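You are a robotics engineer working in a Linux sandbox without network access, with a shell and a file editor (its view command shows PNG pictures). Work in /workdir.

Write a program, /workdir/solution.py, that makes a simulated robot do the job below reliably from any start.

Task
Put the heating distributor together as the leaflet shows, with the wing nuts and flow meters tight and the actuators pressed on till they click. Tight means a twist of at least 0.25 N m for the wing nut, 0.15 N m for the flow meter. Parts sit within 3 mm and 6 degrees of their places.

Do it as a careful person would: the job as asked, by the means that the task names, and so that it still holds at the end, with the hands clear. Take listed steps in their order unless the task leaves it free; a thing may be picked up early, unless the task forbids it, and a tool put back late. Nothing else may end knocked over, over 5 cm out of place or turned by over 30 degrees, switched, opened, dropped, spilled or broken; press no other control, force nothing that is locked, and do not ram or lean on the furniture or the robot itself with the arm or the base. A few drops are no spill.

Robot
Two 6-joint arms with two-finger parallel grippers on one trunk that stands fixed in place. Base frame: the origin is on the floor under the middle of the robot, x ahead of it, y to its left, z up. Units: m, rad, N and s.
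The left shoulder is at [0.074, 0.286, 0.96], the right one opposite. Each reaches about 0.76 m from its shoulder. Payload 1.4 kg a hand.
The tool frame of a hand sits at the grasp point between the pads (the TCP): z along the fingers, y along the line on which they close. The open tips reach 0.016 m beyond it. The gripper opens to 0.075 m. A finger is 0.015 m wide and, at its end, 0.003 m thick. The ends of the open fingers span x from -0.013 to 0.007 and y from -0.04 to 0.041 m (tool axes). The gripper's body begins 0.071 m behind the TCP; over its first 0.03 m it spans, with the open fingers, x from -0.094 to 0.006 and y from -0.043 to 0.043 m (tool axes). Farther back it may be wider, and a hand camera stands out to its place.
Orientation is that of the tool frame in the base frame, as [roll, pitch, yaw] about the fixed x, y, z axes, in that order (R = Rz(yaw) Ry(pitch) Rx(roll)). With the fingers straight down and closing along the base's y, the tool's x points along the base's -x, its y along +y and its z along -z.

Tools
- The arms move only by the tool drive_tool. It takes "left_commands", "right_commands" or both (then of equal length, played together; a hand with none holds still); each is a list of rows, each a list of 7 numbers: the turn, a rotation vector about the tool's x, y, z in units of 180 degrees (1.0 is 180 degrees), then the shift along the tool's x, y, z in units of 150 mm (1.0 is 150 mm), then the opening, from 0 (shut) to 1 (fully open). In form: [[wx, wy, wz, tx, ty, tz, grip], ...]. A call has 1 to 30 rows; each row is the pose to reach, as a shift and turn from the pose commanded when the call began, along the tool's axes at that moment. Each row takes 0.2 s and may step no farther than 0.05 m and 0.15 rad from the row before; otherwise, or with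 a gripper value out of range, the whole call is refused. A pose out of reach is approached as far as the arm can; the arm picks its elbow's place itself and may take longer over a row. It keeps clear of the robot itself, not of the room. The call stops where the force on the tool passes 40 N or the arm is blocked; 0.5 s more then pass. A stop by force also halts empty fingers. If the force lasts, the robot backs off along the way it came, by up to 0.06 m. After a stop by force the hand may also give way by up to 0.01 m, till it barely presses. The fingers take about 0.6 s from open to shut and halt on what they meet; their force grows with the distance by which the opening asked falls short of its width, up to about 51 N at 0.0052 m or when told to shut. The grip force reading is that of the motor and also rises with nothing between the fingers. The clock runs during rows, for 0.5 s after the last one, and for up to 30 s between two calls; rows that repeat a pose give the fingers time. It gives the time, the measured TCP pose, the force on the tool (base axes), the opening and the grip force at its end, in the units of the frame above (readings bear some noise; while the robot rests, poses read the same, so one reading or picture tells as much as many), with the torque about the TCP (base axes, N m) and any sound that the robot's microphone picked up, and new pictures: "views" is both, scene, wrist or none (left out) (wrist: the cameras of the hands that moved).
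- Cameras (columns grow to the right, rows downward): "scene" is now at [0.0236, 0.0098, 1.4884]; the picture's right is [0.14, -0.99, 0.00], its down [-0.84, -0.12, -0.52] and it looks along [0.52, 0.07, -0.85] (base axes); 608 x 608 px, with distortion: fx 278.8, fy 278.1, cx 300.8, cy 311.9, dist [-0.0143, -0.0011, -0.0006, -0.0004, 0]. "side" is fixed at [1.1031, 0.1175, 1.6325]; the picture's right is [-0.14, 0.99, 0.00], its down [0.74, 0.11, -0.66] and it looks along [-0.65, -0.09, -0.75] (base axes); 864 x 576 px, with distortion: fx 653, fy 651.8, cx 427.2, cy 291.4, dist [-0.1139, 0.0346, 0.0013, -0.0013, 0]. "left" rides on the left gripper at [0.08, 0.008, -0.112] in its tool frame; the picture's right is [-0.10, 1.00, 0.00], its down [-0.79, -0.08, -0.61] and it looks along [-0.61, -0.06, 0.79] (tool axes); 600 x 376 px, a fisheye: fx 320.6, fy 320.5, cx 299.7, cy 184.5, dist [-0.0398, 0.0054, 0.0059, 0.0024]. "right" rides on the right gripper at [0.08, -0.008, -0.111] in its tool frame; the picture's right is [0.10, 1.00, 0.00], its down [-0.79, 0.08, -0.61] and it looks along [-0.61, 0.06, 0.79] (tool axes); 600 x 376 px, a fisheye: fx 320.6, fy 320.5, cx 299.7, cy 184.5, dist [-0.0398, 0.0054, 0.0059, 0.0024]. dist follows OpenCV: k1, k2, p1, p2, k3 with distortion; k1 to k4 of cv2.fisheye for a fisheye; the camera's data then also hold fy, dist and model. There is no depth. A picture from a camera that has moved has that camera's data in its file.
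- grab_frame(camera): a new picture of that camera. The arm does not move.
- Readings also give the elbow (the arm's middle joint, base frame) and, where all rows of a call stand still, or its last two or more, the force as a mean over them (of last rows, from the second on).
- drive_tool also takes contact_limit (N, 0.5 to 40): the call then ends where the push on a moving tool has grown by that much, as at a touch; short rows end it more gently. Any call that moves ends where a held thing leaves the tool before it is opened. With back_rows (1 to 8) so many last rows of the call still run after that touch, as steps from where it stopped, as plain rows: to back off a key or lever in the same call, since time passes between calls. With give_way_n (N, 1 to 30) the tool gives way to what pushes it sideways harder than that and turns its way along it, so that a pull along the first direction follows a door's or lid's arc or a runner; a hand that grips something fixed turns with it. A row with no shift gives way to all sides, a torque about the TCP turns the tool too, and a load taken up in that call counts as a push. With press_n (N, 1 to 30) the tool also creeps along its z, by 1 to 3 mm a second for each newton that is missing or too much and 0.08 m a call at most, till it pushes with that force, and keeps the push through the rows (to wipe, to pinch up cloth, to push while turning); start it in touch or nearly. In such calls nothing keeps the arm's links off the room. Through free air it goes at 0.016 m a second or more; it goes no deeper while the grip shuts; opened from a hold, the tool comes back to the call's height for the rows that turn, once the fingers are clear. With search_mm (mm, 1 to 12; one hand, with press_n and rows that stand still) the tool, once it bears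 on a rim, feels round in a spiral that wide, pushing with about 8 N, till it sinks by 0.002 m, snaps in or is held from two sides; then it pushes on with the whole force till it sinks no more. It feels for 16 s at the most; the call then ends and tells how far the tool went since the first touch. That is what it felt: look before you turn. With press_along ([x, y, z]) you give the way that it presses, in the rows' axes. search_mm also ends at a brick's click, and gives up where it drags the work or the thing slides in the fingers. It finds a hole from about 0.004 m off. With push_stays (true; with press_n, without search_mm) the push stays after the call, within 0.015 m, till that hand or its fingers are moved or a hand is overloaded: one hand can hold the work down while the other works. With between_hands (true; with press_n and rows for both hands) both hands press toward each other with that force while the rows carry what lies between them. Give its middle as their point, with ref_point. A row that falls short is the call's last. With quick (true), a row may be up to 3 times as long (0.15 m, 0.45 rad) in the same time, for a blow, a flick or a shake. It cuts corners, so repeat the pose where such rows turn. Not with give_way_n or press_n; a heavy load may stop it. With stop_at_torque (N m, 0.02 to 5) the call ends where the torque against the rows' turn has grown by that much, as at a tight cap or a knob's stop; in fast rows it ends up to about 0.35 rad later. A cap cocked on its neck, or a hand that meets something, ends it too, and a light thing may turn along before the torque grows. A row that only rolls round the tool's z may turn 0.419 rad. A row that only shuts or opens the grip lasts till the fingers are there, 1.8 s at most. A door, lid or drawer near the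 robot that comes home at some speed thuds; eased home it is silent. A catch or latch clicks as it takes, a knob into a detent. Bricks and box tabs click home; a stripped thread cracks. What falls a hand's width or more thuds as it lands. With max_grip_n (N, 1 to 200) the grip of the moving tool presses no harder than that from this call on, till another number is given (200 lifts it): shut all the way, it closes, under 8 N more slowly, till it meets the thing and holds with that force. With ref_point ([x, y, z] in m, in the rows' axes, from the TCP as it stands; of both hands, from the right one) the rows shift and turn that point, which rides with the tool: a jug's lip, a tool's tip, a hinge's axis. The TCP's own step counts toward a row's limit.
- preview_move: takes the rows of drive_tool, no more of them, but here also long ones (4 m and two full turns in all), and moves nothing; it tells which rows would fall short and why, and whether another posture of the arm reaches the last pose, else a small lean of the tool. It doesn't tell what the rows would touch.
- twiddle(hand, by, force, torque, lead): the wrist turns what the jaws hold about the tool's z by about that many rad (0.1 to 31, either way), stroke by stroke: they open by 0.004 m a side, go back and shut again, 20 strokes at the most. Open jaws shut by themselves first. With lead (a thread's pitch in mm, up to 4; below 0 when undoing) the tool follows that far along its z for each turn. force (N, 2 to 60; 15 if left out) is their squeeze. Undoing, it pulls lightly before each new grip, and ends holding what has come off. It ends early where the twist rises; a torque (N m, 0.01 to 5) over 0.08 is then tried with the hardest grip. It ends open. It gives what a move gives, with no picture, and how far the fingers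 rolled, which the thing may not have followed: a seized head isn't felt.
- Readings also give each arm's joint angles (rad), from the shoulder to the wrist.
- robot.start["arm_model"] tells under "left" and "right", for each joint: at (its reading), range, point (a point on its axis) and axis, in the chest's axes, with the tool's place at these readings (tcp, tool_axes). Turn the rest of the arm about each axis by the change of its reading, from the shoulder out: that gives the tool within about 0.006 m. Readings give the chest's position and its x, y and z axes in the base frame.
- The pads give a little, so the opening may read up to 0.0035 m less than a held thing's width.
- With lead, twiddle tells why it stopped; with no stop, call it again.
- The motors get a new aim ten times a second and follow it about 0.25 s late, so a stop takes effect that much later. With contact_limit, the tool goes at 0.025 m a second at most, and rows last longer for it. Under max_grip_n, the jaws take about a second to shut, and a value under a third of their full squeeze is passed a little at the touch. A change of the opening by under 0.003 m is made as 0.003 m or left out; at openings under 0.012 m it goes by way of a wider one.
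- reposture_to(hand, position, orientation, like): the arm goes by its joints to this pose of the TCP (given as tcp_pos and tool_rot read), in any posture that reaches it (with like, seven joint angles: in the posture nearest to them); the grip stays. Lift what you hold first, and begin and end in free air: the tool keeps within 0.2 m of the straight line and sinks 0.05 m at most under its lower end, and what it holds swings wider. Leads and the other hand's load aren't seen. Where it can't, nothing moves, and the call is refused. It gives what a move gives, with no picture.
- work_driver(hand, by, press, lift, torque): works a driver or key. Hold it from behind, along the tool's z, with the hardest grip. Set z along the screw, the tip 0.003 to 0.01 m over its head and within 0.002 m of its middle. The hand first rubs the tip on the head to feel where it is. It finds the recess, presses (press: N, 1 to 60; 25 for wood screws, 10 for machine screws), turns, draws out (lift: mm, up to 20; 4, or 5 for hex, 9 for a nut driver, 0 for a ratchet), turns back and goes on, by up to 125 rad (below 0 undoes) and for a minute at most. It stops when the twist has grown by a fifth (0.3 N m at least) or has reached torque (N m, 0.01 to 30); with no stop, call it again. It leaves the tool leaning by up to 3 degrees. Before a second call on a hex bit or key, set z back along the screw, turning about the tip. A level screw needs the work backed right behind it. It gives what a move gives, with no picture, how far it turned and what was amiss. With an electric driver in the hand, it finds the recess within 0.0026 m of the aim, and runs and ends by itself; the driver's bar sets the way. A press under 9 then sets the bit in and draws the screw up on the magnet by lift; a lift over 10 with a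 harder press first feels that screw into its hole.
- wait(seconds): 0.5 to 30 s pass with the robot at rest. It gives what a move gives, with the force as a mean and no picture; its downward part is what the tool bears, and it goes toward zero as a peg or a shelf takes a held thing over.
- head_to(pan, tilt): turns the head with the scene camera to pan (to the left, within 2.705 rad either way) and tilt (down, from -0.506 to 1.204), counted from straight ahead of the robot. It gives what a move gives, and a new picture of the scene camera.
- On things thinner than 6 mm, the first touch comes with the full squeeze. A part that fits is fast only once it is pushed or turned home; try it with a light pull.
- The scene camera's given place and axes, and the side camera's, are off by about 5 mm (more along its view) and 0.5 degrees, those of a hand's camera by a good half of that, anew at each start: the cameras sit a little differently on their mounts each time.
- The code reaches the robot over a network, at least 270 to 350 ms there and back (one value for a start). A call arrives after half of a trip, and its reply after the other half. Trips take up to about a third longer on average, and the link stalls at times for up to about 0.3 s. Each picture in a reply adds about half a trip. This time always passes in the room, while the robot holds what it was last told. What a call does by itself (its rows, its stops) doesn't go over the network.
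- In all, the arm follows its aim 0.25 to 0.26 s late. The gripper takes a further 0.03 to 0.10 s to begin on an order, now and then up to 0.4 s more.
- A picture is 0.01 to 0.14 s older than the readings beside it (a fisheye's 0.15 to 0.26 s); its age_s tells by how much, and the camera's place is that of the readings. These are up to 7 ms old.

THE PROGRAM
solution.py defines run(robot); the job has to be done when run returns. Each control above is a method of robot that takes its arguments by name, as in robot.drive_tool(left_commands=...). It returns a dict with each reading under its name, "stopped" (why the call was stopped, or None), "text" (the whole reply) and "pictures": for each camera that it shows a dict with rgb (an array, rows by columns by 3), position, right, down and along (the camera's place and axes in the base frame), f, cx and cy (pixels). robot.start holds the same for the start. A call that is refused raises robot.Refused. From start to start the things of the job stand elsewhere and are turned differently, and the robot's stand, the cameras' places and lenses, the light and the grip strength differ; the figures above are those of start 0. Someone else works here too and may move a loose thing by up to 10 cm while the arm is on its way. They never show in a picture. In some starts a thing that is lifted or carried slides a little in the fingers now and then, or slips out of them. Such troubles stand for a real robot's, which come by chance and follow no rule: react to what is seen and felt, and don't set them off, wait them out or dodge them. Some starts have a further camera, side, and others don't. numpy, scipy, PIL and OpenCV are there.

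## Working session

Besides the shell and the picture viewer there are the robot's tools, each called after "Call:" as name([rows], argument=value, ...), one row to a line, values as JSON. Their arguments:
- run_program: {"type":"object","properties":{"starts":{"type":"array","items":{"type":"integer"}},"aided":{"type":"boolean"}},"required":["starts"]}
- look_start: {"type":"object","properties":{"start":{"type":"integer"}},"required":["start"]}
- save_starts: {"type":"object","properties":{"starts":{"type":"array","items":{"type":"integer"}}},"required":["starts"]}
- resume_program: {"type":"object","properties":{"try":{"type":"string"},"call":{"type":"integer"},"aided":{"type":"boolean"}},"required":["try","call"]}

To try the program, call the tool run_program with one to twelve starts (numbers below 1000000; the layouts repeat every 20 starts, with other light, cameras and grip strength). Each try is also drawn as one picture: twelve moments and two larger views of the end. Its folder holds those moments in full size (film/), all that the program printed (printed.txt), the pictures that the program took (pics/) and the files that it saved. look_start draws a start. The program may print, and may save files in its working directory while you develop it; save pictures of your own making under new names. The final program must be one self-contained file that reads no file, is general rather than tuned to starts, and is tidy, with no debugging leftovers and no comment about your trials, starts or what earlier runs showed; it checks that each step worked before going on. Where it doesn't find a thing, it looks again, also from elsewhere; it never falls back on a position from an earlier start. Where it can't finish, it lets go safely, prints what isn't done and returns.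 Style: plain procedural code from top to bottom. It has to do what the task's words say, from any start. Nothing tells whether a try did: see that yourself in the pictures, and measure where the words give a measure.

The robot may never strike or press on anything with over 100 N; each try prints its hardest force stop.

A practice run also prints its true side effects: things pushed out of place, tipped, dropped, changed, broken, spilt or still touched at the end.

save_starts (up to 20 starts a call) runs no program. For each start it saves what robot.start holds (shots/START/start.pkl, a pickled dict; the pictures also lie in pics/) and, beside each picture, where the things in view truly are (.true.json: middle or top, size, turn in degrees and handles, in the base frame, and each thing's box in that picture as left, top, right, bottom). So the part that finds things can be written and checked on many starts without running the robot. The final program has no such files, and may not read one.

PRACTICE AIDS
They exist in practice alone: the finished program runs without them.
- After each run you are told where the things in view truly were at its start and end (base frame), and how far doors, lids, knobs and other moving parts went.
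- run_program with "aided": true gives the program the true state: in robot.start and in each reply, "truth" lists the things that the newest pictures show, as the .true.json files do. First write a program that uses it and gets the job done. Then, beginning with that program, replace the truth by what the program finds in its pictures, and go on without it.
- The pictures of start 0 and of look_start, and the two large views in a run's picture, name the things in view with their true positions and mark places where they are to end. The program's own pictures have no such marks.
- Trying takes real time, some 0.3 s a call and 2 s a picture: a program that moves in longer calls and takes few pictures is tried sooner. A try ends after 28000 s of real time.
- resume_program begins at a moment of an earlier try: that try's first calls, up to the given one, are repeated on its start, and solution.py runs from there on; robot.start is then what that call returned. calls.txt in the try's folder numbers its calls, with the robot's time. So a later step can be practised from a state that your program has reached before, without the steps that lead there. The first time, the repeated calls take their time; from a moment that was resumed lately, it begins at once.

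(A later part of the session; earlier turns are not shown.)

```bash
cd /workdir && cat src/p8_screw.py src/p9_job.py
```

```text
# ---------------------------------------------------------------- screwing and pressing

# For each kind: height of the fingertips over its seat, opening for the way back, least opening when it is held,
# the angle that it takes to screw it home, the twist that shows it to be tight with some to spare,
# and the squeeze while it runs free and at the end.
THREADS = {'nut': (0.0045, 0.056, 0.012, 40, 0.4, (16, 45)), 'meter': (0.021, 0.037, 0.021, 19, 0.24, (25, 25))}
STEP = np.radians(5)
TILTS = np.radians([0, 8, 16, 24, 32, 40, 44, 48, 51, 54, 58, 61, 64])


def grip_at(azimuth, tilt, lean):
    """Tool pose with the fingertips on both sides of the z axis, down to the origin."""
    beyond = 0.007 * np.sin(tilt) - 0.006 * np.cos(tilt) ** 2
    return pose(0.005 * Z, spin(2, azimuth) @ spin(0, lean)) @ tip_pose(np.array([beyond, 0, -0.005]), pointing(0, tilt))


def sweeps(thing, point, width, hand, lean, least):
    """Free clockwise sweeps round an upright part, each with a cost. The tilt may change on the way round a nut."""
    runs, found = {}, []
    for turn in STEP * np.arange(24, -25, -1):
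        tools = np.array([grip_at(bearing(hand, point) + turn, tilt, lean * turn) for tilt in TILTS])
        before, runs = runs, {}
        for k in np.nonzero(reach_cost(hand, pose(point) @ tools, least) < 5)[0]:
            if arm_gap(hand, solve_many(hand, pose(point) @ tools[k]), width, [thing]) > 0.001:
                run = max((before.get(j, []) for j in ((k, k - 1, k + 1) if thing.kind == 'nut' else (k,))), key=len)
                runs[k] = run[-36:] + [(TILTS[k], tools[k])]
                tilts, angle = [tilt for tilt, _ in runs[k]], STEP * (len(runs[k]) - 1)
                cost = 0.5 * np.mean(tilts) + 0.4 * np.abs(np.diff(tilts)).sum() + 0.2 * abs(turn + angle / 2) - angle
                found.append((cost, hand, np.array([tool for _, tool in runs[k]])))
    return found


def plan_stroke(thing, point, width):
    """The hand and the tool poses, taken from a point on a part's axis, of the best stroke.

    Wings need well over a quarter turn, or the jaws would push them back as they shut; the hand may lean for that.
    """
    options = [(1.0, None, [])]
    for lean, least in ((0, 0.1), (-0.12, 0.05)):
        if not lean or thing.kind == 'nut' and STEP * len(min(options, key=lambda option: option[0])[2]) < 2.2:
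            options += [option for hand in HANDS for option in sweeps(thing, point, width, hand, lean, least)]
    return min(options, key=lambda option: option[0])[1:]


def order_seats(kind):
    """The seats of a kind in the order that leaves the hand the most room at each."""
    base, real = base_of(kind).pose, S.things

    @functools.lru_cache(None)
    def hardship(seat, taken):
        S.things = list(real)
        thing = [add_thing(kind, base @ pose(other)) for other in (seat, *taken)][0]
        stroke = plan_stroke(thing, apply(thing.pose, 0.021 * Z), 2 * thing.shape.high[0] + 0.011)[1]
        S.things = real
        return 1 / (0.07 + STEP * len(stroke)) ** 2

    return min(itertools.permutations(FITTINGS[kind].seats),
               key=lambda order: sum(hardship(seat, frozenset(order[:k])) for k, seat in enumerate(order)))


def swing(hand, tools, last, width, push=0.0):
    """Set the jaws, then carry the hand along a stroke, from where it is to one of its poses."""
    for _ in range(2):
        first = np.argmin([apart(tool, tool_pose(hand))[1] for tool in tools])
        way = np.linspace(first, last, abs(last - first) + 1).round().astype(int)
        if follow(hand, solve_many(hand, tools[way[1:] if first != last else way]), width, width > 0, push):
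            break


def screw(thing):
    """Turn a part that sits on its thread, stroke by stroke, until the twist shows it to be tight.

    The jaws bring a wing nut into line as they shut, which takes it on to the next half turn.
    """
    height, width, least, home, tight, squeezes = THREADS[thing.kind]
    rest, winged = FITTINGS[thing.kind].rest, thing.kind == 'nut'
    seat = lifted(thing.place, -rest)
    hand, stroke = plan_stroke(thing, apply(base_of(thing.kind).pose @ seat, Z * height), width)
    if STEP * len(stroke) < (1.1 if winged else 0.3):
        raise Setback('there is no room to turn the ' + thing.kind)
    say('stroke plan', thing.kind, hand, deg(STEP * (len(stroke) - 1)), [tilts(tool)[:2] for tool in stroke[::4]], deg(np.arcsin(stroke[0][2, 1])))
    twists, signs, misses, stiff, limit = [], 0, 0, 0, thing.turned + 3 * home

    def tools():
        risen = rest * max(0, 1 - thing.turned / (0.6 * home)) - 0.002 * misses
        return pose(apply(base_of(thing.kind).pose @ seat, Z * (height + risen))) @ stroke

    travel(hand, solve_many(hand, backed(tools()[len(stroke) // 2], 0.04)), width=width)
    locate_stand(look(hand), thing.kind)
    shift(hand, tools()[len(stroke) // 2], 0.006)
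    askew = np.arcsin(np.clip(stroke[:-3, :3, 1] @ thing.pose[:3, 0], -1, 1))
    at = np.argmax(np.cos(2 * askew) + 2 * np.cos(4 * askew)) if winged and not thing.turned else 0
    while signs < 2 and misses < 3 and stiff < 12 and thing.turned < limit:
        swing(hand, tools(), at, width)
        if not twists or misses:
            view = look(hand)
            locate_stand(view, thing.kind)
            snap(view, 'stroke')
        settle(hand, tools()[at], 0.01 * Z, Z, 0.002, (0.0025, 0.06))
        set_jaws(hand, 0, squeezes[bool(stiff)])
        held = opening(hand)
        misses = misses + 1 if held < least else 0
        while at < len(stroke) - 1 and signs < 2 and opening(hand) > least:
            left = len(stroke) - 1 - at
            at += round(left / np.ceil(left / (4 if stiff else 12 if thing.turned > 0.8 * home else 18)))
            swing(hand, tools(), at, 0, 1.0)
            twists.append(S.reply[hand + '_wrist_torque'][2])
            rise = twists[-1] - np.clip(np.median(twists[:8]), 0, 0.25)
            say('STROKE', thing.kind, deg(thing.turned), at, held, opening(hand), 'twist', twists[-1], 'stiff', stiff, 'az', deg(heading(tool_pose(hand)[:3, 1])) - 90, 'astray', mm((inverse(tools()[at]) @ tool_pose(hand))[:3, 3]), where_truly(hand, None, thing) if stiff or at == len(stroke) - 1 else '')
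            signs = signs + 1 + (rise > 1.5 * tight) if rise > tight * max(0.72, 1 - 0.04 * stiff) else max(0, signs - 0.25)
            if not stiff and thing.turned > 0.6 * home and (rise > tight / 3 or least + 0.005 < opening(hand) < 0.035 and winged):
                stiff = 1
                set_jaws(hand, 0, squeezes[1])
        set_jaws(hand, 0, squeezes[bool(stiff)])
        thing.turned += (np.pi if winged else STEP * (len(stroke) - 1)) * (not misses)
        at, stiff = 0, stiff + (stiff > 0 or thing.turned > 1.5 * home)
    set_jaws(hand, width)
    withdraw(hand)
    if misses == 3:
        lose(thing, thing.pose)
    if signs < 2:
        raise Setback('the %s does not come tight' % thing.kind)
    thing.place = seat


def press_pose(thing, top):
    """The hand and the tool pose for pressing on a point; the wrist is weak, so its lever is kept short."""
    options = []
    for hand, tilt, turn, roll in itertools.product(HANDS, np.radians(np.arange(0, 61, 3)), *[(0, 0.35, -0.35, 0.7, -0.7)] * 2):
        tool = tip_pose(top, pointing(bearing(hand, top) + turn, tilt, 1.5 * roll))
        lever = np.abs(jacobian(hand, solve_many(hand, tool), top)[2, 3:]).max()
        options.append((45 * max(0.06, lever) + tilt + 0.4 * (abs(turn) + abs(roll)) + reach_cost(hand, tool), hand, tool))
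    for cost, hand, tool in sorted(options, key=lambda option: option[0]):
        if np.isfinite(cost) and arm_gap(hand, solve_many(hand, lifted(tool, -0.003)), 0, [thing]) > 0.004:
            return hand, tool
    raise Setback('there is no room to press the actuator')


def press(thing):
    """Press an actuator home with the shut fingertips, harder and harder until it clicks.

    Leaning outwards a little eases the wrist. A push that the joints cannot keep up is given as a short shove.
    """
    def top():
        return apply(base_of(thing.kind).pose @ thing.place, Z * 0.0525)

    hand, tool = press_pose(thing, top())
    travel(hand, solve_many(hand, lifted(tool, 0.025)), width=0)
    view = look(hand)
    locate_stand(view, thing.kind)
    snap(view, 'press')
    levers = jacobian(hand, solve_many(hand, tool), top())[:3]
    lean = np.clip(-4 * levers[2, 3] - 0.3, 0, 0.25) * unit((top() - BASE[hand]) * [1, 1, 0])
    tool = tip_pose(top() - 0.015 * lean, tool[:3, :3])
    settle(hand, lifted(tool, 0.006), 0.015 * Z, Z, 0.0012, (0.003, 0.05))
    q, effort = solve_many(hand, tool), (lean - Z) @ levers / STIFFNESS
    follow(hand, [q] * 4, free=False, push=4)
    touch = aim_for(hand, q, np.zeros(6))
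    for push in (12, 18, 23, 28, 33, 38, 44):
        astray = apply(tool_pose(hand), 0.015 * Z) - apply(tool, 0.015 * Z)
        if S.snapped or np.linalg.norm(astray) > 0.012:
            break
        if push * np.abs(effort).max() < 0.17:
            drive(hand, [touch + push * effort] * 4)
        else:
            drive(hand, [touch + 4 * effort] * 3)
            drive(hand, [touch + share * push * effort for share in (0.55, 1, 1, 1)], quick=True)
        say('PRESS', push, tilts(tool), levers[2, 3].round(2), (push * effort).round(2), mm(astray), force(hand)[0], S.snapped)
    follow(hand, [q] * 3, free=False)
    shift(hand, lifted(tool_pose(hand), 0.03))
    if not S.snapped:
        raise failure(hand, 'the actuator does not click')


# ---------------------------------------------------------------- the job

def loose(*kinds):
    """The parts of some kinds that are not yet on the stand, the nearest first."""
    return sorted((thing for thing in things_of(*kinds) if thing.place is None), key=lambda thing: remoteness(middle(thing)))


def open_seats(kind):
    """The poses that a part may have in a seat not yet taken; on a bar, in the seat that is next."""
    fits = FITTINGS[kind]
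    taken = [thing.place[:2, 3] for thing in things_of(kind) if thing.place is not None]
    seats = [seat for seat in fits.seats if all(np.linalg.norm(other - seat[:2]) > 0.02 for other in taken)]
    return [pose(seat, spin(2, 2 * np.pi * k / fits.turns)) for seat in (seats[:1] if fits.base in BARS else seats)
            for k in range(fits.turns)]


def goals_for(kind):
    """The poses in which a part may arrive in a seat; a strap also goes over its stud with one edge raised."""
    rolls = [pose(0.0135 * Z, spin(1, roll)) @ pose(-0.0135 * Z) for roll in ((0, 0.11, -0.11, 0.22, -0.22) if kind == 'strap' else (0,))]
    return [base_of(kind).pose @ lifted(seat, FITTINGS[kind].rest) @ roll for seat in open_seats(kind) for roll in rolls]


def make_sure_of(thing):
    """Look again at a thing that may have moved; of a strap that may have turned over, tell which way up it lies."""
    def unsure():
        return thing.kind == 'strap' and (thing.tumbled or posture_of(thing.kind, thing.pose))

    if (thing.seen == 1 or thing.kind in BARS and posture_of(thing.kind, thing.pose)) and not inspect(thing):
        if unsure() and tell_posture(thing):
            return
        find_again(thing)
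    if unsure() and not tell_posture(thing):
        thing.seen, S.blanks = 1.0, S.blanks + [middle(thing)] * 2
        raise Setback('what was taken for the strap is something else')


def move_aside(thing, shunned):
    """Lay a loose thing down well away from some points. Returns whether there was a way to do so."""
    make_sure_of(thing)
    plan = plan_carry(thing, [], shunned)
    if plan:
        say('aside', thing.kind, plan.hand, plan.grasp.rough, plan.goal[:3, 3])
        pick(plan, thing)
        lay(plan.hand, plan.goal, plan.rest)
        make_sure_of(thing)
    return plan is not None


def gap_between(thing, other, rise=0.0):
    """The room between another thing and one that is lifted straight up by `rise`."""
    points = np.vstack([apply(lifted(thing.pose, up), load_points(thing.kind)) for up in np.arange(0, rise + 0.01, 0.02)])
    return spare(other.shape, apply(inverse(other.pose), points), np.zeros(len(points)), 0.15)


def free_up(thing):
    """Make a thing that cannot be taken easier to get at: move a neighbour away, or drag it."""
    far = remoteness(middle(thing)) > 0.6
    if far and drag(thing):
        return
    for other in sorted(loose('strap', *SMALL), key=lambda other: gap_between(thing, other)):
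        if other not in [thing] + thing.evicted and gap_between(thing, other) < 0.09:
            if move_aside(other, apply(thing.pose, load_points(thing.kind))):
                thing.evicted.append(other)
                return
    if far or not drag(thing):
        raise Setback('there is no way to take the ' + thing.kind)


def hemmed_in(thing, coming):
    """Whether the parts that are to come onto the stand would make a loose thing hard to take."""
    real, S.things = S.things, things_of(*FIXTURES) + coming + [thing]
    where, distance = settled(thing.kind, thing.pose), min(gap_between(thing, other, 0.08) for other in coming)
    ways = sum(grasp.cost < 2 and reach_cost(hand, where @ grasp.tool) < 1 and room_for(hand, grasp, thing, where, grasp.width + 0.018) > 0.004
               for hand in HANDS for grasp in grasps(thing.kind, posture_of(thing.kind, where)))
    S.things = real
    return distance < 0.012 or distance < 0.13 and ways < 2


def clear_the_way():
    """Move away the small parts that the bars would put out of the hands' reach."""
    stand, real, S.things = things_of('stand')[0], S.things, []
    coming = [add_thing(kind, stand.pose @ pose(seat)) for kind in BARS + ('strap',) for seat in FITTINGS[kind].seats]
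    coming += [add_thing('meter', coming[0].pose @ pose(seat)) for seat in FITTINGS['meter'].seats]
    S.things, shunned = real, np.vstack([apply(other.pose, load_points(other.kind)) for other in coming])
    for thing in loose('strap', *SMALL):
        for _ in range(8):
            make_sure_of(thing)
            if not hemmed_in(thing, coming) or move_aside(thing, shunned) or not drag(thing):
                break


def fetch(kind, goals):
    """Take up a part of a kind, so that it can be brought to one of the goals. Gives the plan, or None if there is no way."""
    queue = loose(kind)
    for _ in range(8):
        for thing in queue:
            make_sure_of(thing)
            plan = plan_carry(thing, goals)
            if plan:
                break
        else:
            return None
        say('plan', kind, plan.hand, plan.steps, 'rough' * plan.grasp.rough, round(plan.grasp.width, 3), mm(plan.grasp.tool[:3, 3]).round(), deg([np.arcsin(plan.grasp.tool[2, 1]), np.arccos(min(1, plan.goal[2, 2]))]) if kind == 'strap' else '', tilts(thing.pose @ plan.turn @ plan.grasp.tool), '->', tilts(plan.goal @ plan.grasp.tool), plan.goal[:3, 3], round(float(plan.cost), 1))
        pick(plan, thing)
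        if plan.steps == 1:
            return plan
        lay(plan.hand, plan.goal, plan.rest)
        queue.sort(key=lambda other: other is not thing)
    raise Setback('the %s does not come to hand' % kind)


def pull_length(hand, tool, hook, thing):
    """How far a thing can be drawn in by a strap that is hooked behind it, held by a hand at a pose."""
    points = np.vstack([apply(hook, load_points('strap')), apply(thing.pose, load_points(thing.kind))])
    points, left_out = points[points[:, 2] > TABLE + 0.005], [thing] + [arm.load for arm in S.arm.values()]
    for length in np.arange(0, 0.11, 0.01):
        back = pose(-length * hook[:3, 1])
        q = solve_joints(hand, back @ tool, 0.05)
        if q is None or arm_gap(hand, q, 0.022, left_out) < 0 or gap(apply(back, points), 0.003, left_out, floor=0) < 0:
            break
    return length - 0.01


def hooks(thing):
    """Poses of a strap with its lip at +y behind a thing, from which the thing can be drawn well in."""
    hand, found = nearer_hand(middle(thing)), []
    points = apply(thing.pose, load_points(thing.kind))
    for swing in np.arange(-0.9, 0.91, 0.15):
        turn = spin(2, bearing(hand, middle(thing)) + swing - np.pi / 2)
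        centre = middle(thing) + turn[:, 1] * (((points - middle(thing)) @ turn[:, 1]).max() + 0.012 - 0.074)
        hook = pose(np.r_[centre[:2], points[:, 2].max() - 0.011], turn)
        tools = [hook @ tip_pose(np.array([0, -0.04, 0.004]), pointing(np.pi / 2, tilt)) for tilt in (0.6, 0.7, 0.8, 0.87)]
        found.append((max(pull_length(hand, tool, hook, thing) for tool in tools) * np.cos(swing), hook))
    return [hook for gain, hook in found if gain > max(0.03, 0.75 * max(gain for gain, _ in found))]


def rake(thing):
    """Draw a thing nearer with the lip of a loose strap. Returns whether there was a way to do so."""
    goals, about = hooks(thing), pose(rotation=spin(2, np.pi))
    plan = goals and fetch('strap', goals + [goal @ about for goal in goals])
    if not plan:
        return False
    hand, arm = plan.hand, S.arm[plan.hand]
    facing = about if plan.goal[:3, 1] @ (middle(thing) - BASE[hand]) < 0 else np.eye(4)
    offset = pose(-middle(thing)) @ plan.goal
    travel(hand, solve_many(hand, lifted(plan.goal, 0.035) @ inverse(arm.hold)))
    view = look(hand)
    locate_load(view)
    track(view, thing)
    snap(view, 'rake')
    hook = pose(middle(thing)) @ offset
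    settle(hand, lifted(hook, 0.022) @ inverse(arm.hold), apply(arm.hold @ facing, 0.074 * Y), Z, 0.002)
    shift(hand, lifted(hook, 0.002) @ inverse(arm.hold), 0.004, free=False)
    lower(hand, 0.005, (1,))
    pull = -(hook @ facing)[:3, 1] * pull_length(hand, hook @ inverse(arm.hold), hook @ facing, thing)
    say('rake', thing.kind, mm(pull), err(hook, tool_pose(hand) @ arm.hold))
    snap(look(hand), 'rake')
    shift(hand, pose(pull) @ tool_pose(hand), 0.004, free=False)
    snap(look(hand), 'rake')
    thing.pose, thing.seen = pose(0.85 * pull) @ thing.pose, 1.0
    shift(hand, lifted(pose(-0.1 * pull) @ tool_pose(hand), 0.04), 0.006)
    say('raked', near(thing))
    put_aside(hand)
    return True


def rake_in():
    """While there is a loose strap, draw in the small parts that lie too far off to be taken well."""
    for thing in loose(*SMALL):
        for _ in range(3):
            make_sure_of(thing)
            if remoteness(middle(thing)) < 0.69 or not rake(thing):
                break


def put_on(kind):
    """Bring one more part of a kind into a seat."""
    for _ in range(6):
        plan = fetch(kind, goals_for(kind))
        if plan:
            break
        free_up(loose(kind)[0])
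    else:
        raise Setback('there is no way to take the ' + kind)
    hand, seat = plan.hand, lifted(inverse(base_of(kind).pose) @ plan.goal, -FITTINGS[kind].rest)
    thing, S.snapped = S.arm[hand].load, False
    rest = lifted(min(open_seats(kind), key=lambda level: sum(apart(level, seat))), FITTINGS[kind].rest)
    try:
        enter(hand, seat)
        set_down(hand, seat)
    except Setback:
        if S.arm[hand].load or np.linalg.norm((middle(thing) - centre_of(thing.shape, base_of(kind).pose @ seat))[:2]) > 0.012:
            raise
        recover()
    thing.place, thing.pose = rest, base_of(kind).pose @ rest
    if kind != 'nut':
        check_place(hand, thing)


def recover():
    """After a setback: put down what is still held, let go of anything else, and take the hands back."""
    for hand in HANDS:
        if S.arm[hand].load:
            put_aside(hand)
            continue
        if S.arm[hand].width < 0.003:
            set_jaws(hand, opening(hand) + 0.02)
        if travel_gap(hand, joints(hand)) < 0.012:
            withdraw(hand)


def persevere(step, attempts):
    """Carry out a step, starting it afresh after each setback."""
    for attempt in range(attempts):
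        try:
            if attempt:
                recover()
            return step()
        except (Setback, S.robot.Refused) as trouble:
            say('SETBACK', trouble)
            last = trouble
    raise Setback(str(last))


def fit_one(kind):
    """Put a part on and make it fast, going on from where an earlier attempt got to."""
    if all(thing.done or thing.place is None for thing in things_of(kind)):
        put_on(kind)
    thing = next(thing for thing in things_of(kind) if thing.place is not None and not thing.done)
    if kind in THREADS:
        screw(thing)
    elif kind == 'actuator':
        press(thing)
    thing.done = True
    say('DONE', kind, near(thing))
    checkpoint('%s%d' % (kind.split()[0], sum(thing.done for thing in things_of(kind))))


def run(robot):
    begin(robot)
    try:
        persevere(get_bearings, 4)
        checkpoint('cal')
        for kind, fits in FITTINGS.items():
            for step in {'red bar': (rake_in, clear_the_way), 'strap': (rake_in,)}.get(kind, ()):
                persevere(step, 6)
            fits.seats = order_seats(kind) if fits.base in BARS else fits.seats
            while sum(thing.done for thing in things_of(kind)) < len(fits.seats):
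                persevere(lambda: fit_one(kind), 12)
    except Setback as trouble:
        print('Stopped:', trouble)
    try:
        persevere(lambda: [recover(), park('left'), park('right')], 3)
    except Setback as trouble:
        print('The hands are not parked:', trouble)
    for kind, fits in FITTINGS.items():
        missing = len(fits.seats) - sum(thing.done for thing in things_of(kind))
        if missing:
            print('Not done: %d of %d %s parts' % (missing, len(fits.seats), kind))
```

```bash
cd /workdir && cat src/p4_plan.py src/p5_calib.py src/dev.py exp.py exp_u.py build.py kin.py kin.sh
```

```text
# ---------------------------------------------------------------- keeping clear

PARKED = {hand: np.array([yaw, -0.3, 1.9, 1.1, 0, 0]) for hand, yaw in zip(HANDS, (1.3, -1.3))}


def hand_points(width):
    """Points on the hand at an opening, and the room that each needs."""
    return hand_points_mm(3 * int(np.ceil(width / 0.003 - 0.01)))


@functools.lru_cache(None)
def hand_points_mm(width):
    fingers = skin(finger_shape(width), 0.005)
    tips = [(x, side * (width / 2000 + y), z) for side in (-1, 1) for x, y, z in ((.006, .003, .016), (-.0075, .002, .0145))]
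    fingers = np.vstack([fingers, tips])
    body = np.vstack([skin(palm_shape(width), 0.016), skin(CAMERA, 0.016)])
    wrist = np.linspace(-LINKS[5], (-0.044, 0, -0.125), 3)
    return np.vstack([fingers, body, wrist]), np.r_[0.001 + 0.05 * (0.016 - fingers[:, 2]), [0.007] * len(body), [0.045] * 3]


@functools.lru_cache(None)
def hand_corners(width):
    """The outermost points of the hand and of the room that it needs."""
    points, room = hand_points(width)
    points = (points[:, None] + room[:, None, None] * unit(np.array(list(itertools.product((-1, 0, 1), repeat=3))))).reshape(-1, 3)
    return points[ConvexHull(points).vertices]


@functools.lru_cache(None)
def load_points(kind):
    return skin(SHAPES[kind], 0.012 if 'bar' in kind else 0.006)


def arm_points(hand, q, width):
    tool, points, _ = chain(hand, q)
    near, room = hand_points(width)
    links = [np.linspace(points[2], points[3], 8), np.linspace(points[3], points[4], 3)]
    return np.vstack([apply(tool, near)] + links), np.r_[room, np.full(11, 0.045)]


def spare(form, points, room, enough=0.03):
    """The least spare room between a shape and points in its frame."""
    outside = np.maximum(form.low - points, points - form.high).max(1)
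    near = outside - room < enough
    if not near.any():
        return enough
    beyond = np.maximum.reduceat(points[near] @ form.planes[:, :3].T + form.planes[:, 3], form.first, axis=1).min(1)
    return min(enough, (np.maximum(beyond, outside[near]) - room[near]).min())


def gap(points, room, left_out=(), enough=0.03, floor=TABLE):
    """The least spare room between points and the table, the trunk and the things."""
    room = np.broadcast_to(room, len(points))
    least = min((points[:, 2] - room).min() - floor, spare(TRUNK, points, room + 0.012, enough))
    least = min(least, (np.maximum(on_map(S.clutter, points), points[:, 2] - TABLE - 0.04) - room).min())
    low, high = points.min(0) - room.max() - enough, points.max(0) + room.max() + enough
    for thing in S.things:
        corners = apply(thing.pose, thing.shape.corners)
        if (corners.max(0) > low).all() and (corners.min(0) < high).all() and thing not in left_out:
            least = spare(thing.shape, (points - thing.pose[:3, 3]) @ thing.pose[:3, :3], room, least)
    return least


def lies_free(thing, where):
    """Whether a thing can be laid down at a pose."""
    points = apply(where, load_points(thing.kind))
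    if thing.kind in BARS and ground_level(thing.kind, where[:3, 3]) > TABLE:
        return gap(points, 0.005, [thing] + things_of('rest')) > 0
    feet = points[points[:, 2] < TABLE + 0.012]
    return on_map(S.table, feet).min() > 0.005 and gap(points + Z * np.clip(TABLE + 0.013 - points[:, 2:], 0, 1), 0.012, [thing]) > 0


def free_spots(thing, shunned=None):
    """Places on the table within easy reach, each with a cost for being near the edge or anything else."""
    spots = np.array(list(itertools.product(np.arange(0.22, 0.66, 0.03), np.arange(-0.5, 0.7, 0.04), [TABLE])))
    spots = spots[(on_map(S.table, spots) > 0.025) & (spots[:, 1] > things_of('stand')[0].pose[1, 3] - 0.48)]
    found = []
    for spot in spots:
        if remoteness(spot) < 0.58 and (shunned is None or np.linalg.norm((shunned - spot)[:, :2], axis=1).min() > 0.08):
            room = min(gap(spot + np.outer([0.01, 0.03], Z), 0, [thing], 0.06, 0), on_map(S.bare, spot) + 0.02)
            if room > 0.028:
                found.append((spot, 3 * max(0, 1 - on_map(S.table, spot) / 0.07) + 3 * (1 - room / 0.06)))
    return found


def arm_gap(hand, q, width, left_out=()):
    return gap(*arm_points(hand, q, width), left_out)


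def travel_gap(hand, q):
    """Spare room round the arm and its load."""
    arm = S.arm[hand]
    if arm.load is None:
        return arm_gap(hand, q, max(arm.width, opening(hand)))
    points, room = arm_points(hand, q, opening(hand))
    carried = apply(forward(hand, q) @ arm.hold, load_points(arm.load.kind))
    return gap(np.vstack([points, carried]), np.r_[room, np.full(len(carried), 0.002)], [arm.load])


def sweep(start, goal, stride):
    """Evenly spaced joint positions after `start` up to `goal`, with the tool about `stride` apart."""
    count = int(max(np.abs(goal - start) * [0.5, 0.4, 0.35, 0.3, 0.25, 0.25]) / stride) + 1
    return list(np.linspace(start, goal, count + 1)[1:])


def route(hand, goal, margin=0.02):
    """Corners of a way to a joint position that keeps `margin` clear, or as clear as its ends are."""
    start = joints(hand)
    ends = [(forward(hand, q)[:3, 3], travel_gap(hand, q) - 0.002) for q in (start, goal)]

    def passable(a, b):
        for q in sweep(a, b, 0.015):
            point = forward(hand, q)[:3, 3]
            if travel_gap(hand, q) < min([margin] + [spare + 8 * margin * np.linalg.norm(point - end) for end, spare in ends]):
                return False
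        return True

    def ways_out(q):
        tool = forward(hand, q)
        outs = [solve_joints(hand, lifted(backed(tool, back), up), 0.05)
                for back, up in ((0, 0.04), (0.05, 0), (0, 0.09), (0.06, 0.06), (0, 0.15), (0.1, 0.1))]
        outs += [q + [0, -0.4, 0.3, 0, 0, 0], q + [0, -0.7, 0.5, 0, 0, 0]]
        return [q] + [out for out in outs if out is not None and slack(hand, out) > 0.05 and passable(q, out)]

    if passable(start, goal):
        return [start, goal]
    pairs = sorted(itertools.product(ways_out(start), ways_out(goal)),
                   key=lambda pair: np.abs(np.diff([start, *pair, goal], axis=0)).max(1).sum())
    for a, b in pairs:
        if passable(a, b):
            return [start, a, b, goal]
    for a, b in pairs[::-1] * 3:
        between = (a + b) / 2 + S.random.normal(0, 0.3, 6) + [0, -0.3, 0, 0, 0, 0]
        if slack(hand, between) > 0.05 and passable(a, between) and passable(between, b):
            return [start, a, between, b, goal]
    if margin > 0.005:
        return route(hand, goal, margin / 2)
    raise failure(hand, 'no clear way for the %s arm' % hand)


def travel(hand, goal, margin=0.02, width=None):
    """Go to a joint position, round whatever is in the way."""
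    arm = S.arm[hand]
    if goal is not PARKED[hand]:
        park(HANDS[hand == 'left'])
    arm.target = forward(hand, goal)
    corners = route(hand, goal, margin)
    stride = 0.035 if arm.load is None else 0.022
    path = [q for a, b in zip(corners, corners[1:]) if b is not a for q in sweep(a, b, stride)]
    if not follow(hand, path[:-1] + sweep(([corners[0]] + path)[-2], goal, stride / 2.5), width):
        raise failure(hand, 'the %s arm was stopped on its way' % hand)


def park(hand):
    if np.abs(joints(hand) - PARKED[hand]).max() > 0.2:
        travel(hand, PARKED[hand], 0.028)


# ---------------------------------------------------------------- calibration on the stand

def viewpoint(hand, target, distance, roll, tilt, swing=0.0):
    """Joint position with a point in the open part of the hand camera's picture, or None."""
    rotation = pointing(bearing(hand, target) + swing, tilt, roll)
    sight = np.array([0.08, 0, -0.112]) + distance * unit(np.array([-0.33, 0, 1]))
    return solve_joints(hand, pose(target - rotation @ sight, rotation), 0.2)


def refit_arms(sightings):
    """Find each arm's joint offsets and base pose, and the stand's place, that explain the pictures of it best."""
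    stand = things_of('stand')[0]
    spread = np.r_[np.tile([10, 7, 9, 60, 35, 60, 3, 3, 3, 4, 7], 2), 8, 8, 15] / 1000
    usual = np.array([0, 0.3, 1.6, 1.24, 0, 0])

    def misfit(unknown):
        values = unknown * spread
        for hand, own in zip(HANDS, values[:22].reshape(2, 11)):
            arm = S.arm[hand]
            arm.offset, arm.base = own[:6] + [0, 0.007, 0, 0, 0, 0], from_vector([0, 0, 0, own[9], own[10] - 0.013, 0])
            arm.base[:3, 3] = own[6:9] + (as_read(hand, usual) - forward(hand, usual + arm.offset))[:3, 3]
        stand.pose = S.stand_seen @ from_vector([values[22], values[23], 0, 0, 0, values[24]])
        rows = [unknown]
        for view, seen, weight in sightings:
            hand = view.camera
            camera = forward(hand, view.joints + offsets(hand, view.joints)) @ S.arm[hand].mount @ view.mount
            rows.append(weight @ to_vector(inverse(camera @ seen) @ stand.pose))
        return np.concatenate(rows)

    misfit(least_squares(misfit, np.zeros(25), loss='soft_l1', f_scale=2).x)


def sight_stand(view, stand, unsure):
    """Fit the stand in a hand picture; while `unsure`, from guesses all round its expected place."""
    turns = [(0, 0)] + [(a, b) for a in (-0.11, 0, 0.11) for b in (-0.11, 0, 0.11) if unsure and (a or b)]
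    fits = []
    for a, b in turns:
        guess = view.pose @ from_vector([0, 0, 0, a, b, 0]) @ inverse(view.pose) @ stand.pose
        sighting = (view, stand.shape, np.eye(4), view.screens)
        fits.append(fit([sighting], guess, [0.02] * 3 + [0.06] * 3, (24, 20, 16, 12, 8, 5, 3, 2, 2)))
        if fits[-1].share > 0.6:
            break
    return max(fits, key=lambda found: found.hits)


def calibrate():
    """Learn where the hands truly are from pictures of the stand's coloured panels and of the fingers."""
    stand, sightings = things_of('stand')[0], []
    S.stand_seen = stand.pose
    for hand in sorted(HANDS, key=lambda name: radius(name, stand.pose[:3, 3])):
        views = []
        for roll, swing in [(0, 0), (0.7, 0.4), (1.5, -0.3), (0.4, -0.5), (-0.4, 0.5), (-1.5, 0.3), (-0.8, -0.4),
                            (0, 0.1), (1, 0), (-1, 0), (0.2, 0.3), (-0.2, -0.3)]:
            tilts = np.arange(0, 1.3, 0.15)[::1 if len(views) % 2 else -1]
            spots = (viewpoint(hand, stand.pose[:3, 3], distance, roll, tilt, swing)
                     for distance in (0.27, 0.32, 0.38, 0.45) for tilt in tilts)
            least = 0.05 if len(views) < 2 else 0.025
            q = next((q for q in spots if q is not None and gap(*arm_points(hand, q, 0.075), enough=0.06) > least), None)
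            if q is None or len(views) == 8:
                continue
            travel(hand, q, 0.028)
            view = look(hand)
            found = sight_stand(view, stand, len(views) < 3)
            snap(view, 'cal')
            if found.share > 0.4 and found.hits > 60:
                spread = 4 * found.spread + np.diag(np.square([0.0012] * 3 + [0.005] * 3))
                sightings.append((view, inverse(view.pose) @ found.pose, np.linalg.cholesky(np.linalg.inv(spread)).T))
                views.append(view)
                refit_arms(sightings)
        if len(views) < 3:
            raise Setback('the %s camera could not make out the stand' % hand)
        for view in views:
            view.pose = view.mount
        fingers = [(view, view.screens[0][0], np.eye(4), [(view.screens[1][0], np.eye(4))]) for view in views]
        S.arm[hand].mount = inverse(fit(fingers, np.eye(4), [0.002] * 3 + [0.004] * 3, (10, 8, 5, 3, 2, 2)).pose)
        refit_arms(sightings)


def look_at(target, roll, distance):
    """A picture of a place from the nearer hand, or None if it cannot get there."""
    hand = nearer_hand(target)
    for farther, tilt in itertools.product((0, 0.06, 0.14), (0, 0.2, 0.4, 0.6, 0.8)):
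        q = viewpoint(hand, target, distance + farther, roll, tilt)
        if q is not None and arm_gap(hand, q, 0.075) > 0.025:
            travel(hand, q, 0.028, 0.075)
            return look(hand)
    return None


def inspect(thing):
    """Look at a loose thing from close by, from several sides if need be. Returns whether it is there."""
    found = False
    for roll in (0, 1.5, -1.5):
        expected = middle(thing)
        view = look_at(expected, roll, 0.28 if thing.kind in BARS else 0.22)
        if view:
            there = locate(view, thing)
            found |= there
            observe(view, thing)
            snap(view, 'inspect')
            plain = in_sight(view, thing, thing.pose) > (0.6 if there else 0.9)
            if plain and (np.linalg.norm(middle(thing) - expected) < 0.035 if there else roll):
                break
    return found


def tell_posture(thing):
    """Find which way up a strap lies: only in its true posture do the pictures from several sides agree.

    Returns whether they agree on any.
    """
    views = [look_at(middle(thing), roll, 0.22) for roll in (0, 1.5, -1.5)]
    seen = [(view, gains(view, thing)) for view in views if view and in_sight(view, thing, thing.pose) > 0.4]
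    sightings, options = [(view, thing.shape, np.eye(4), scene_around(view, thing)) for view, _ in seen], []
    for (view, gain), (way, turn) in itertools.product(seen, ((0, 0), (1, 0), (2, 0), (2, np.pi))):
        snap(view, 'posture') if not way else 0
        guess = match_at(view, gain, 'strap', middle(thing), 0.03, [way])[1]
        guess, up = turned_about(guess, apply(guess, 0.0135 * Z), turn), np.abs(guess[2, :3])
        joint = fit(sightings, guess, np.r_[0.006 - 0.005 * up, 0.005 + 0.1 * up], (14, 10, 8, 5, 3)).pose
        where = laid('strap', centre_of(thing.shape, joint), heading(joint[:3, 1]) - np.pi / 2, way)
        fits = [confirm(*sight, thing, where) for sight in seen]
        sideways = [centre_of(thing.shape, found.pose) @ np.cross(Z, where[:3, 1]) for found in fits]
        discord = np.ptp(sideways) + abs(centre_of(thing.shape, joint)[2] - centre_of(thing.shape, where)[2])
        merit = np.mean([found.share + found.score for found in fits]) - 40 * min(0.015, discord)
        options.append((merit, way, where if way == 2 else max(fits, key=lambda found: found.share + found.score).pose))
    say('posture', [round(float(max([o[0] for o in options if o[1] == k], default=0)), 2) for k in range(3)], len(seen), near(thing))
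    merit, way, where = max(options, key=lambda option: option[0], default=(0, 0, None))
    if merit > 0.55:
        thing.tumbled, thing.pose, thing.seen = bool(way), where, 0.2
    return merit > 0.55


def find_again(thing):
    """Search for a thing that is not where it was: from the head, then with the hands all over the table."""
    ways, last = range(len(postures(thing.kind))), middle(thing)
    for hand in HANDS:
        park(hand)
    view = look('scene')
    snap(view, 'again')
    for where in likeliest(view, thing, 9, ways)[:3]:
        thing.pose, thing.seen = where, 1.0
        if inspect(thing):
            return
    across = things_of('stand')[0].pose[1, 3] + np.arange(-0.48, 0.4, 0.16)
    spots = np.array(list(itertools.product(np.arange(0.28, 0.8, 0.12), across, [TABLE])))
    for spot in sorted(spots[on_map(S.table, spots) > 0], key=lambda spot: np.linalg.norm(spot - last)):
        view = look_at(spot, S.random.choice([0, 1.2, -1.2]), 0.26) or look_at(spot, 0, 0.26)
        for where in likeliest(view, thing, 4, ways)[:2] if view else []:
            thing.pose, thing.seen = where, 1.0
            if locate(view, thing):
                return
    raise Setback('the %s is nowhere to be seen' % thing.kind)


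def get_bearings():
    """Find everything from the head, calibrate the arms on the stand, then look closely at each part."""
    for hand in HANDS:
        follow(hand, sweep(joints(hand), PARKED[hand], 0.035))
    pan, tilt = np.array([0.2, 1.0]) + ('scene' in S.cast) * S.random.uniform(-0.15, 0.15, 2)
    S.reply, S.things, S.head = S.robot.head_to(pan=float(pan), tilt=float(tilt)), [], np.eye(4)
    view = look('scene')
    survey(view)
    map_clutter(view)
    snap(view, 'head')
    calibrate()
    stand = things_of('stand')[0]
    S.head = stand.pose @ inverse(S.stand_seen)
    view.pose = S.head @ view.pose
    for thing in S.things:
        thing.pose = thing.pose if thing is stand else S.head @ thing.pose
    map_table(view)
    map_clutter(view)
    for thing in sorted(things_of('strap', *BARS, *SMALL), key=lambda thing: middle(thing)[1]):
        if thing.seen > 0.33:
            inspect(thing)


# ======================================================== development aids
import pickle, base64, zlib, time, sys, traceback
np.set_printoptions(precision=4,suppress=True,linewidth=170)
LOGF=None
def say(*a):
    global LOGF
    if LOGF is None: LOGF=open('log.txt','w')
    print('[%d t%.0f]'%(CALLS[0],S.reply['time']),*a,file=LOGF); LOGF.flush()
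CALLS=[0]; VIEWS=[]
class Spy:
    def __init__(s,r): s.r=r; s.start=r.start; s.Refused=r.Refused
    def __getattr__(s,n):
        def f(**k):
            out=getattr(s.r,n)(**k); CALLS[0]+=1
            if n=='grab_frame':
                S.reply['truth']=out.get('truth')

            if out.get('stopped') or 'out of reach' in out.get('text','') or n in('twiddle',) or 'search_mm' in k or any(w in out.get('text','') for w in('sound','click','crack','thud','heard','microphone')):
                say('   >>',n,{a:b for a,b in k.items() if 'commands' not in a},out.get('stopped'),'|',' / '.join(l for l in out['text'].split('\n') if not l.startswith(('left','right','chest','head','time','truth','stopped')))[:600])
            return out
        return f
def mm(v): return (np.array(v)*1000).round(1)
def deg(v): return np.degrees(v).round(1)
def err(a,b):
    return '%s mm %s deg'%(mm(b[:3,3]-a[:3,3]),deg(Rotation.from_matrix(b[:3,:3]@a[:3,:3].T).as_rotvec()))
def force(h): return S.reply.get(h+'_mean force',S.reply[h+'_ft_force']),S.reply[h+'_wrist_torque']
def draw(view,scene,scale=1.0,others=None):
    im=cv2.resize(view.rgb[:,:,::-1],None,fx=scale,fy=scale,interpolation=cv2.INTER_CUBIC)
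    for k,(m,T) in enumerate(scene):
        e=outline(view,m,T,view.screens+[s for j,s in enumerate(scene) if j!=k])[0]
        for u,v in pixels(view,apply(T,e[:,:3])).reshape(-1,2):
            cv2.circle(im,(int(((u+.5)*scale-.5)*16),int(((v+.5)*scale-.5)*16)),9,(0,255,0),-1,cv2.LINE_AA,4)
    return im
def snap(view,tag):
    VIEWS.append(dict(call=CALLS[0],tag=tag,view={k:v for k,v in vars(view).items() if k not in('linear','screens','match')},width=opening(view.camera) if view.camera in HANDS else 0,
        cast=S.cast.get(view.camera),things=[(t.kind,t.pose.copy()) for t in S.things if t.kind in SHAPES],truth=S.reply.get('truth')))
def checkpoint(name):
    keep={k:v for k,v in vars(S).items() if k not in('robot','reply','things','arm')}
    keep['things']=[{k:v for k,v in vars(t).items() if k not in('shape','evicted')} for t in S.things]
    keep['arm']={h:SimpleNamespace(**{**vars(a),'view':None,'load':None if a.load is None else S.things.index(a.load)}) for h,a in S.arm.items()}
    for k in('table','clutter','bare'): keep[k]=keep[k].clip(-.1,.1).astype(np.float16)
    pickle.dump((CALLS[0],keep),open('ck_%s.pkl'%name,'wb')); say('checkpoint',name)
def unpack(raw):
    CALLS[0],keep=pickle.loads(raw); S.balance={}; S.cast={c:np.ones(3,np.float32) for c in('left','right','scene')}; vars(S).update(keep); S.things=[]
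    for k in('table','clutter','bare'):
        if k in keep: setattr(S,k,keep[k].astype(float))
    for t in keep['things']:
        t=t if isinstance(t,dict) else vars(t)
        if t['kind'] in SHAPES: vars(add_thing(t['kind'],t['pose'])).update({k:v for k,v in t.items() if k!='shape'})
    for k,v in dict(blanks=[],snapped=False,bare=keep.get('bare',keep['clutter']).astype(float)).items(): vars(S).setdefault(k,v)
    for a in S.arm.values():
        for k,v in dict(failures=[],target=None,taken=a.hold,view=None,squeeze=200,gripped=0).items(): vars(a).setdefault(k,v)
        a.base=getattr(a,'base',pose(getattr(a,'shift',np.zeros(3)))); a.load=None if a.load is None else S.things[a.load]
def restore(robot,blob):
    unpack(zlib.decompress(base64.b64decode(blob))); S.robot=robot; S.reply=robot.start
NAMES={'distributor stand':'stand','red flow bar':'red bar','blue return bar':'blue bar','clamp strap':'strap','wing nut':'nut','flow meter':'meter','valve actuator':'actuator','meter holder':'holder','bar rest':'rest'}
def truth(kind=None):
    T=S.reply.get('truth') or []
    return [(t['name'],t['centre'],t['yaw'],t['tilt']) for t in T if kind is None or NAMES.get(t['name'])==kind]
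job=run
def run(robot):
    robot=Spy(robot)
    try:
        if RESUME: restore(robot,RESUME)
        main(robot)
    except Exception:
        say(traceback.format_exc()); print(traceback.format_exc()[-600:])
    finally:
        for v in VIEWS: v['view']['rgb']=cv2.imencode('.png',v['view']['rgb'])[1]; v['view']['lens']={k:x for k,x in v['view']['lens'].items() if k!='rgb'}
        pickle.dump(VIEWS,open('views.pkl','wb'))
def near(thing):
    t=min(truth(thing.kind),key=lambda t:np.linalg.norm(np.array(t[1])-middle(thing)),default=None)
    return t and t[1:]
def tilts(T): return '%.0f/%.0f'%(deg(np.arccos(-T[2,2])),deg(np.arccos(-T[2,:3]@[-.61,0,.79])))
def where_truly(h,seat,thing=None):
    if not AIDED[0]: return ''
    thing=thing or S.arm[h].load
    if seat is None: return ''
    S.robot.grab_frame(camera=h); t=near(thing); b=truth(FITTINGS[thing.kind].base)
    if not t or not b or seat is None: return t
    R=spin(2,np.radians(b[0][2])); c=R.T@(np.array(t[0])-b[0][1])+([0,0,.053] if thing.kind in BARS+('strap','nut') else [-.017,0,-.003])
    return 'true',mm(c-seat[:3,3]),t[1:]
AIDED=[0]
def main(robot):
    global begin,get_bearings,clear_the_way,checkpoint
    AIDED[0]=1
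    if RESUME:
        begin=lambda r:None; get_bearings=lambda:None
        if any(t.place is not None for t in S.things): clear_the_way=lambda:None
    job(robot)
def main(robot):
    job(robot)
"""build.py EXPFILE [RUN CHECKPOINT]: development build of solution.py"""
import sys,glob,base64,zlib,pickle
src=''.join(open(f).read() for f in sorted(glob.glob('src/p*.py')))+open('src/dev.py').read()
blob=''
if len(sys.argv)>2:
    f=glob.glob(f'runs/{sys.argv[2]}*/ck_{sys.argv[3]}.pkl')[0]; raw=open(f,'rb').read()
    blob=base64.b64encode(zlib.compress(raw)).decode(); print(f,'call',pickle.loads(raw)[0])
open('solution.py','w').write(src+'RESUME=%r\n'%blob+open(sys.argv[1]).read())
"""kinematic harness: kin.py LAYOUTS"""
exec(open("off.py").read())
import json
def tr(s):
    th={}
    for f in sorted(glob.glob(f'shots/{s}/pics/*.true.json')):
        for t in json.load(open(f))['things']: th[(t['name'],tuple(t['centre']))]=t
    return list(th.values())
Q={}; W={}; V=[0]
def say(*a):
    if V[0] or a[0] in('plan','rake','SETBACK','drag','aside','stroke plan','HIT'): print('  [%d %.0fs]'%(CALLS[0],time.process_time()-T0[0]),*a,flush=True)
    if a[0]=='SETBACK': raise Quit()
T0=[0]
def snap(*a): pass
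def checkpoint(*a): pass
def joints(h): return Q[h].copy()
def opening(h): return W[h]
def take_over(h): pass
def near(t): return ''
def force(h): return '',''
real_look=look
def look(c):
    CALLS[0]+=1; return SimpleNamespace(camera=c,pose=pose((0,0,2)))
def track(v,t): return True
def locate(v,t): t.seen=.2; return True
def observe(*a): pass
def in_sight(*a): return 1
def locate_stand(v,k): put_in_place(FITTINGS)
def locate_load(v): a=S.arm[v.camera]; a.load.pose=tool_pose(v.camera)@a.hold
def check_place(h,t): pass
def side_play(h): return 0
def tell_posture(t): t.tumbled=False; return True
def set_jaws(h,width,force=200):
    CALLS[0]+=1; S.arm[h].width=width; T=inverse(tool_pose(h)); w=width
    if width<W[h]+1e-6 and W[h]>0:
        if S.arm[h].load: w=W[h]
        else:
            if PICK[0]: w=max(w,PICK[1])
            for t in things_of(*THREADS):
                if t.place is not None and not t.done: w=max(w,.02 if t.kind=='nut' else .026)
    W[h]=w
PICK=[None,0]; real_pick=pick
def pick(plan,t):
    PICK[:]=t,plan.grasp.width; real_pick(plan,t); PICK[0]=None
def follow(h,path,width=None,free=True,push=0.,pushing=False):
    CALLS[0]+=1+len(path)//30
    if width is not None and abs(width-S.arm[h].width)>.001: set_jaws(h,width); CALLS[0]-=1
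    m=min(slack(h,q) for q in path)
    if m<.0: say('HIT','limit',round(m,3),[f.name for f in traceback.extract_stack()[-5:-1]])
    Q[h]=np.array(path[-1]); S.snapped|=np.max(push)>20
    tight=any(t.kind in THREADS and not t.done and t.turned>THREADS[t.kind][3] for t in S.things)
    S.reply[h+'_wrist_torque']=[0,0,.08+.6*tight]
    return True
def world(s):
    st=pickle.load(open(f'shots/{s}/start.pkl','rb'))
    robot=SimpleNamespace(start=st,Refused=KeyError,grab_frame=lambda camera:st)
    begin(robot); CALLS[0]=0; T0[0]=time.process_time()
    for h in HANDS: Q[h]=PARKED[h].copy(); W[h]=.075
    map_table(real_look('scene')); S.clutter=np.ones_like(S.table); S.bare=S.clutter
    T=tr(s)
    for t in T:
        k=NAMES.get(t['name']); c=np.array(t['centre']); yaw=np.radians(t['yaw']); R=spin(2,yaw); flat=pose([c[0],c[1],TABLE],R)
        if k in('stand','strap','holder','rest'): add_thing(k,flat)
        elif t['name']=='distributor leaflet': add_thing('leaflet',flat@pose((0,-.095,0)))
    if not things_of('rest'):
        t=[t for t in T if t['name']=='red flow bar'][0]; R=spin(2,np.radians(t['yaw'])); add_thing('rest',levelled(pose(t['centre']+R@[.017,.044,0],R)))
    for t in T:
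        k=NAMES.get(t['name']); c=np.array(t['centre']); yaw=np.radians(t['yaw'])
        if k in BARS: add_thing(k,laid(k,c,yaw,0 if t['tilt']<45 else SIDE[0]))
        elif k in SMALL: add_thing(k,laid(k,c,yaw-np.pi/2))
    st=things_of('stand')[0].pose; H=pickle.load(open('d2.pkl','rb'))
    if s+100 in H:
        d=dict(H[s+100][1]); S.table=H[s+100][0]
        add_thing('leaflet',d['leaflet']); things_of('rest')[0].pose=d['rest']
        if s in(12,15): things_of('blue bar')[0].pose=dict(pickle.load(open('ds.pkl','rb'))[s+100])['blue bar']
        if not things_of('holder'): add_thing('holder',d['holder'])
    else: add_thing('leaflet',pose(st[:3,3]+[.15,0,0],spin(2,-np.pi/2)))
    for t in S.things: t.seen=.2
SIDE=[1]
COL=[(150,190,220),(160,160,160),(40,170,200),(30,30,200),(200,90,30),(250,250,250),(190,190,190),(110,160,210),(230,220,200),(60,60,60)]
def top(title='',extra=(),k=600):
    im=np.full((int(.75*k),int(1.3*k),3),40,np.uint8); px=lambda p:np.stack([(.8-p[...,1])*k,(.9-p[...,0])*k],-1)
    g=np.stack(np.meshgrid(.8-np.arange(im.shape[1])/k,.9-np.arange(im.shape[0])/k)[::-1],-1); im[on_map(S.table,g)>0]=(90,120,140)
    tris=[(tri[:,2].mean(),px(tri),t.kind) for t in S.things for tri in apply(t.pose,t.shape.triangles)]+[(tri[:,2].mean(),px(tri),'') for f,P in extra for tri in apply(P,f.triangles)]
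    for z,p,kd in sorted(tris,key=lambda e:e[0]):
        c=np.array({'red bar':COL[3],'blue bar':COL[4],'meter':(80,80,255),'actuator':COL[5],'nut':(0,255,0),'strap':COL[1],'':COL[9]}.get(kd,COL[7]))*min(1,.75+4*(z-TABLE))
        cv2.fillConvexPoly(im,(p*8).astype(np.int32),c.tolist(),cv2.LINE_AA,3)
    for h in HANDS:
        for r in(.5,.7): cv2.circle(im,tuple(px(BASE[h]).astype(int)),int(r*k),(0,200,200))
    return label(im,title)
class Quit(Exception): pass
def blockers(h,g,th,P,w):
    tool=P@g.tool; out={}
    for stage in (tool,backed(tool,.02),backed(tool,.04),lifted(tool,.018),lifted(tool,.035)):
        q=solve_many(h,stage); pts,room=arm_points(h,q,min(.075,w))
        d={'joint':slack(h,q)-.03,'table':(pts[:,2]-room).min()-TABLE+.002,'trunk':spare(TRUNK,pts,room+.012)}
        for t in S.things:
            if t is not th: d[t.kind]=min(d.get(t.kind,1),spare(t.shape,apply(inverse(t.pose),pts),room))
        for k,v in d.items(): out[k]=min(out.get(k,1),v)
    k=min(out,key=out.get); return out[k],k
def why(th,goals):
    where=settled(th.kind,th.pose); po=posture_of(th.kind,where)
    for name,P,fam in(('start',[where],[po if th.kind in SMALL else 0]),('goal',goals,[0,1] if th.kind in SMALL else [0])):
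        R=[(*blockers(h,g,th,p,g.width+(.011 if name=='start' else .008)),h,tilts(p@g.tool),g.width) for h in HANDS for f in fam for g in grasps(th.kind,f) for p in P[::3] if (g.fits or name=='start') and np.isfinite(reach_cost(h,p@g.tool))]
        R.sort(reverse=True); c=middle(th) if name=='start' else P[0][:3,3]
        print('   WHY',th.kind,name,c[:2].round(2),'r%.2f'%min(radius(h,c) for h in HANDS),len(R),sum(r[0]>=0 for r in R),[('%.1f'%(1000*r[0]),*r[1:]) for r in R[:2]])
real_free_up=free_up; FU=[0]
def free_up(t):
    FU[0]+=1
    if FU[0]==1: why(t,goals_for(t.kind))
    if FU[0]>3: raise Quit()
    real_free_up(t)
real_fit_one=fit_one
def fit_one(k):
    FU[0]=0
    if k=='nut' and('f1' in sys.argv or 'f2' in sys.argv): raise Quit()
    real_fit_one(k)
def get_bearings(): pass
if __name__=='__main__':
    V[0]='v' in sys.argv
    for s in [int(a) for a in sys.argv[1:] if a.isdigit()]:
        world(s); FL=[int(a[1]) for a in sys.argv if a in('f1','f2')]
        for t in things_of('strap')*len(FL): t.pose=laid('strap',middle(t),heading(t.pose[:3,0]),FL[0])
        if 1: print('layout',s,{k:len(things_of(k)) for k in KINDS if len(things_of(k))!=KINDS[k][0]})
        b=begin; begin=lambda r:None
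        try: job(S.robot)
        except Quit: print('  QUIT'); cv2.imwrite(f'v/k{s}.png',top(s))
        except Exception: print('EXC',traceback.extract_tb(sys.exc_info()[2])[-2:],sys.exc_info()[1])
        begin=b; print('  end',CALLS[0],'calls %.0f s'%(time.process_time()-T0[0]),flush=True)
#!/bin/bash
export OMP_NUM_THREADS=1; cd /workdir
timeout 560 python3 kin.py 0 2 4 6 8 10 12 14 16 18 > t1.txt 2>&1 &
timeout 560 python3 kin.py 1 3 5 7 9 11 13 15 17 19 > t2.txt 2>&1; wait
cat t1.txt t2.txt | grep -v -E -e 'plan [a-z ]* [123]  ' -e 'stroke plan' -e 'WHY.*goal' -e 'plan.* rough' | cut -c1-${1:-150} | sed 's/^ *1 //' | head -${2:-70}
```

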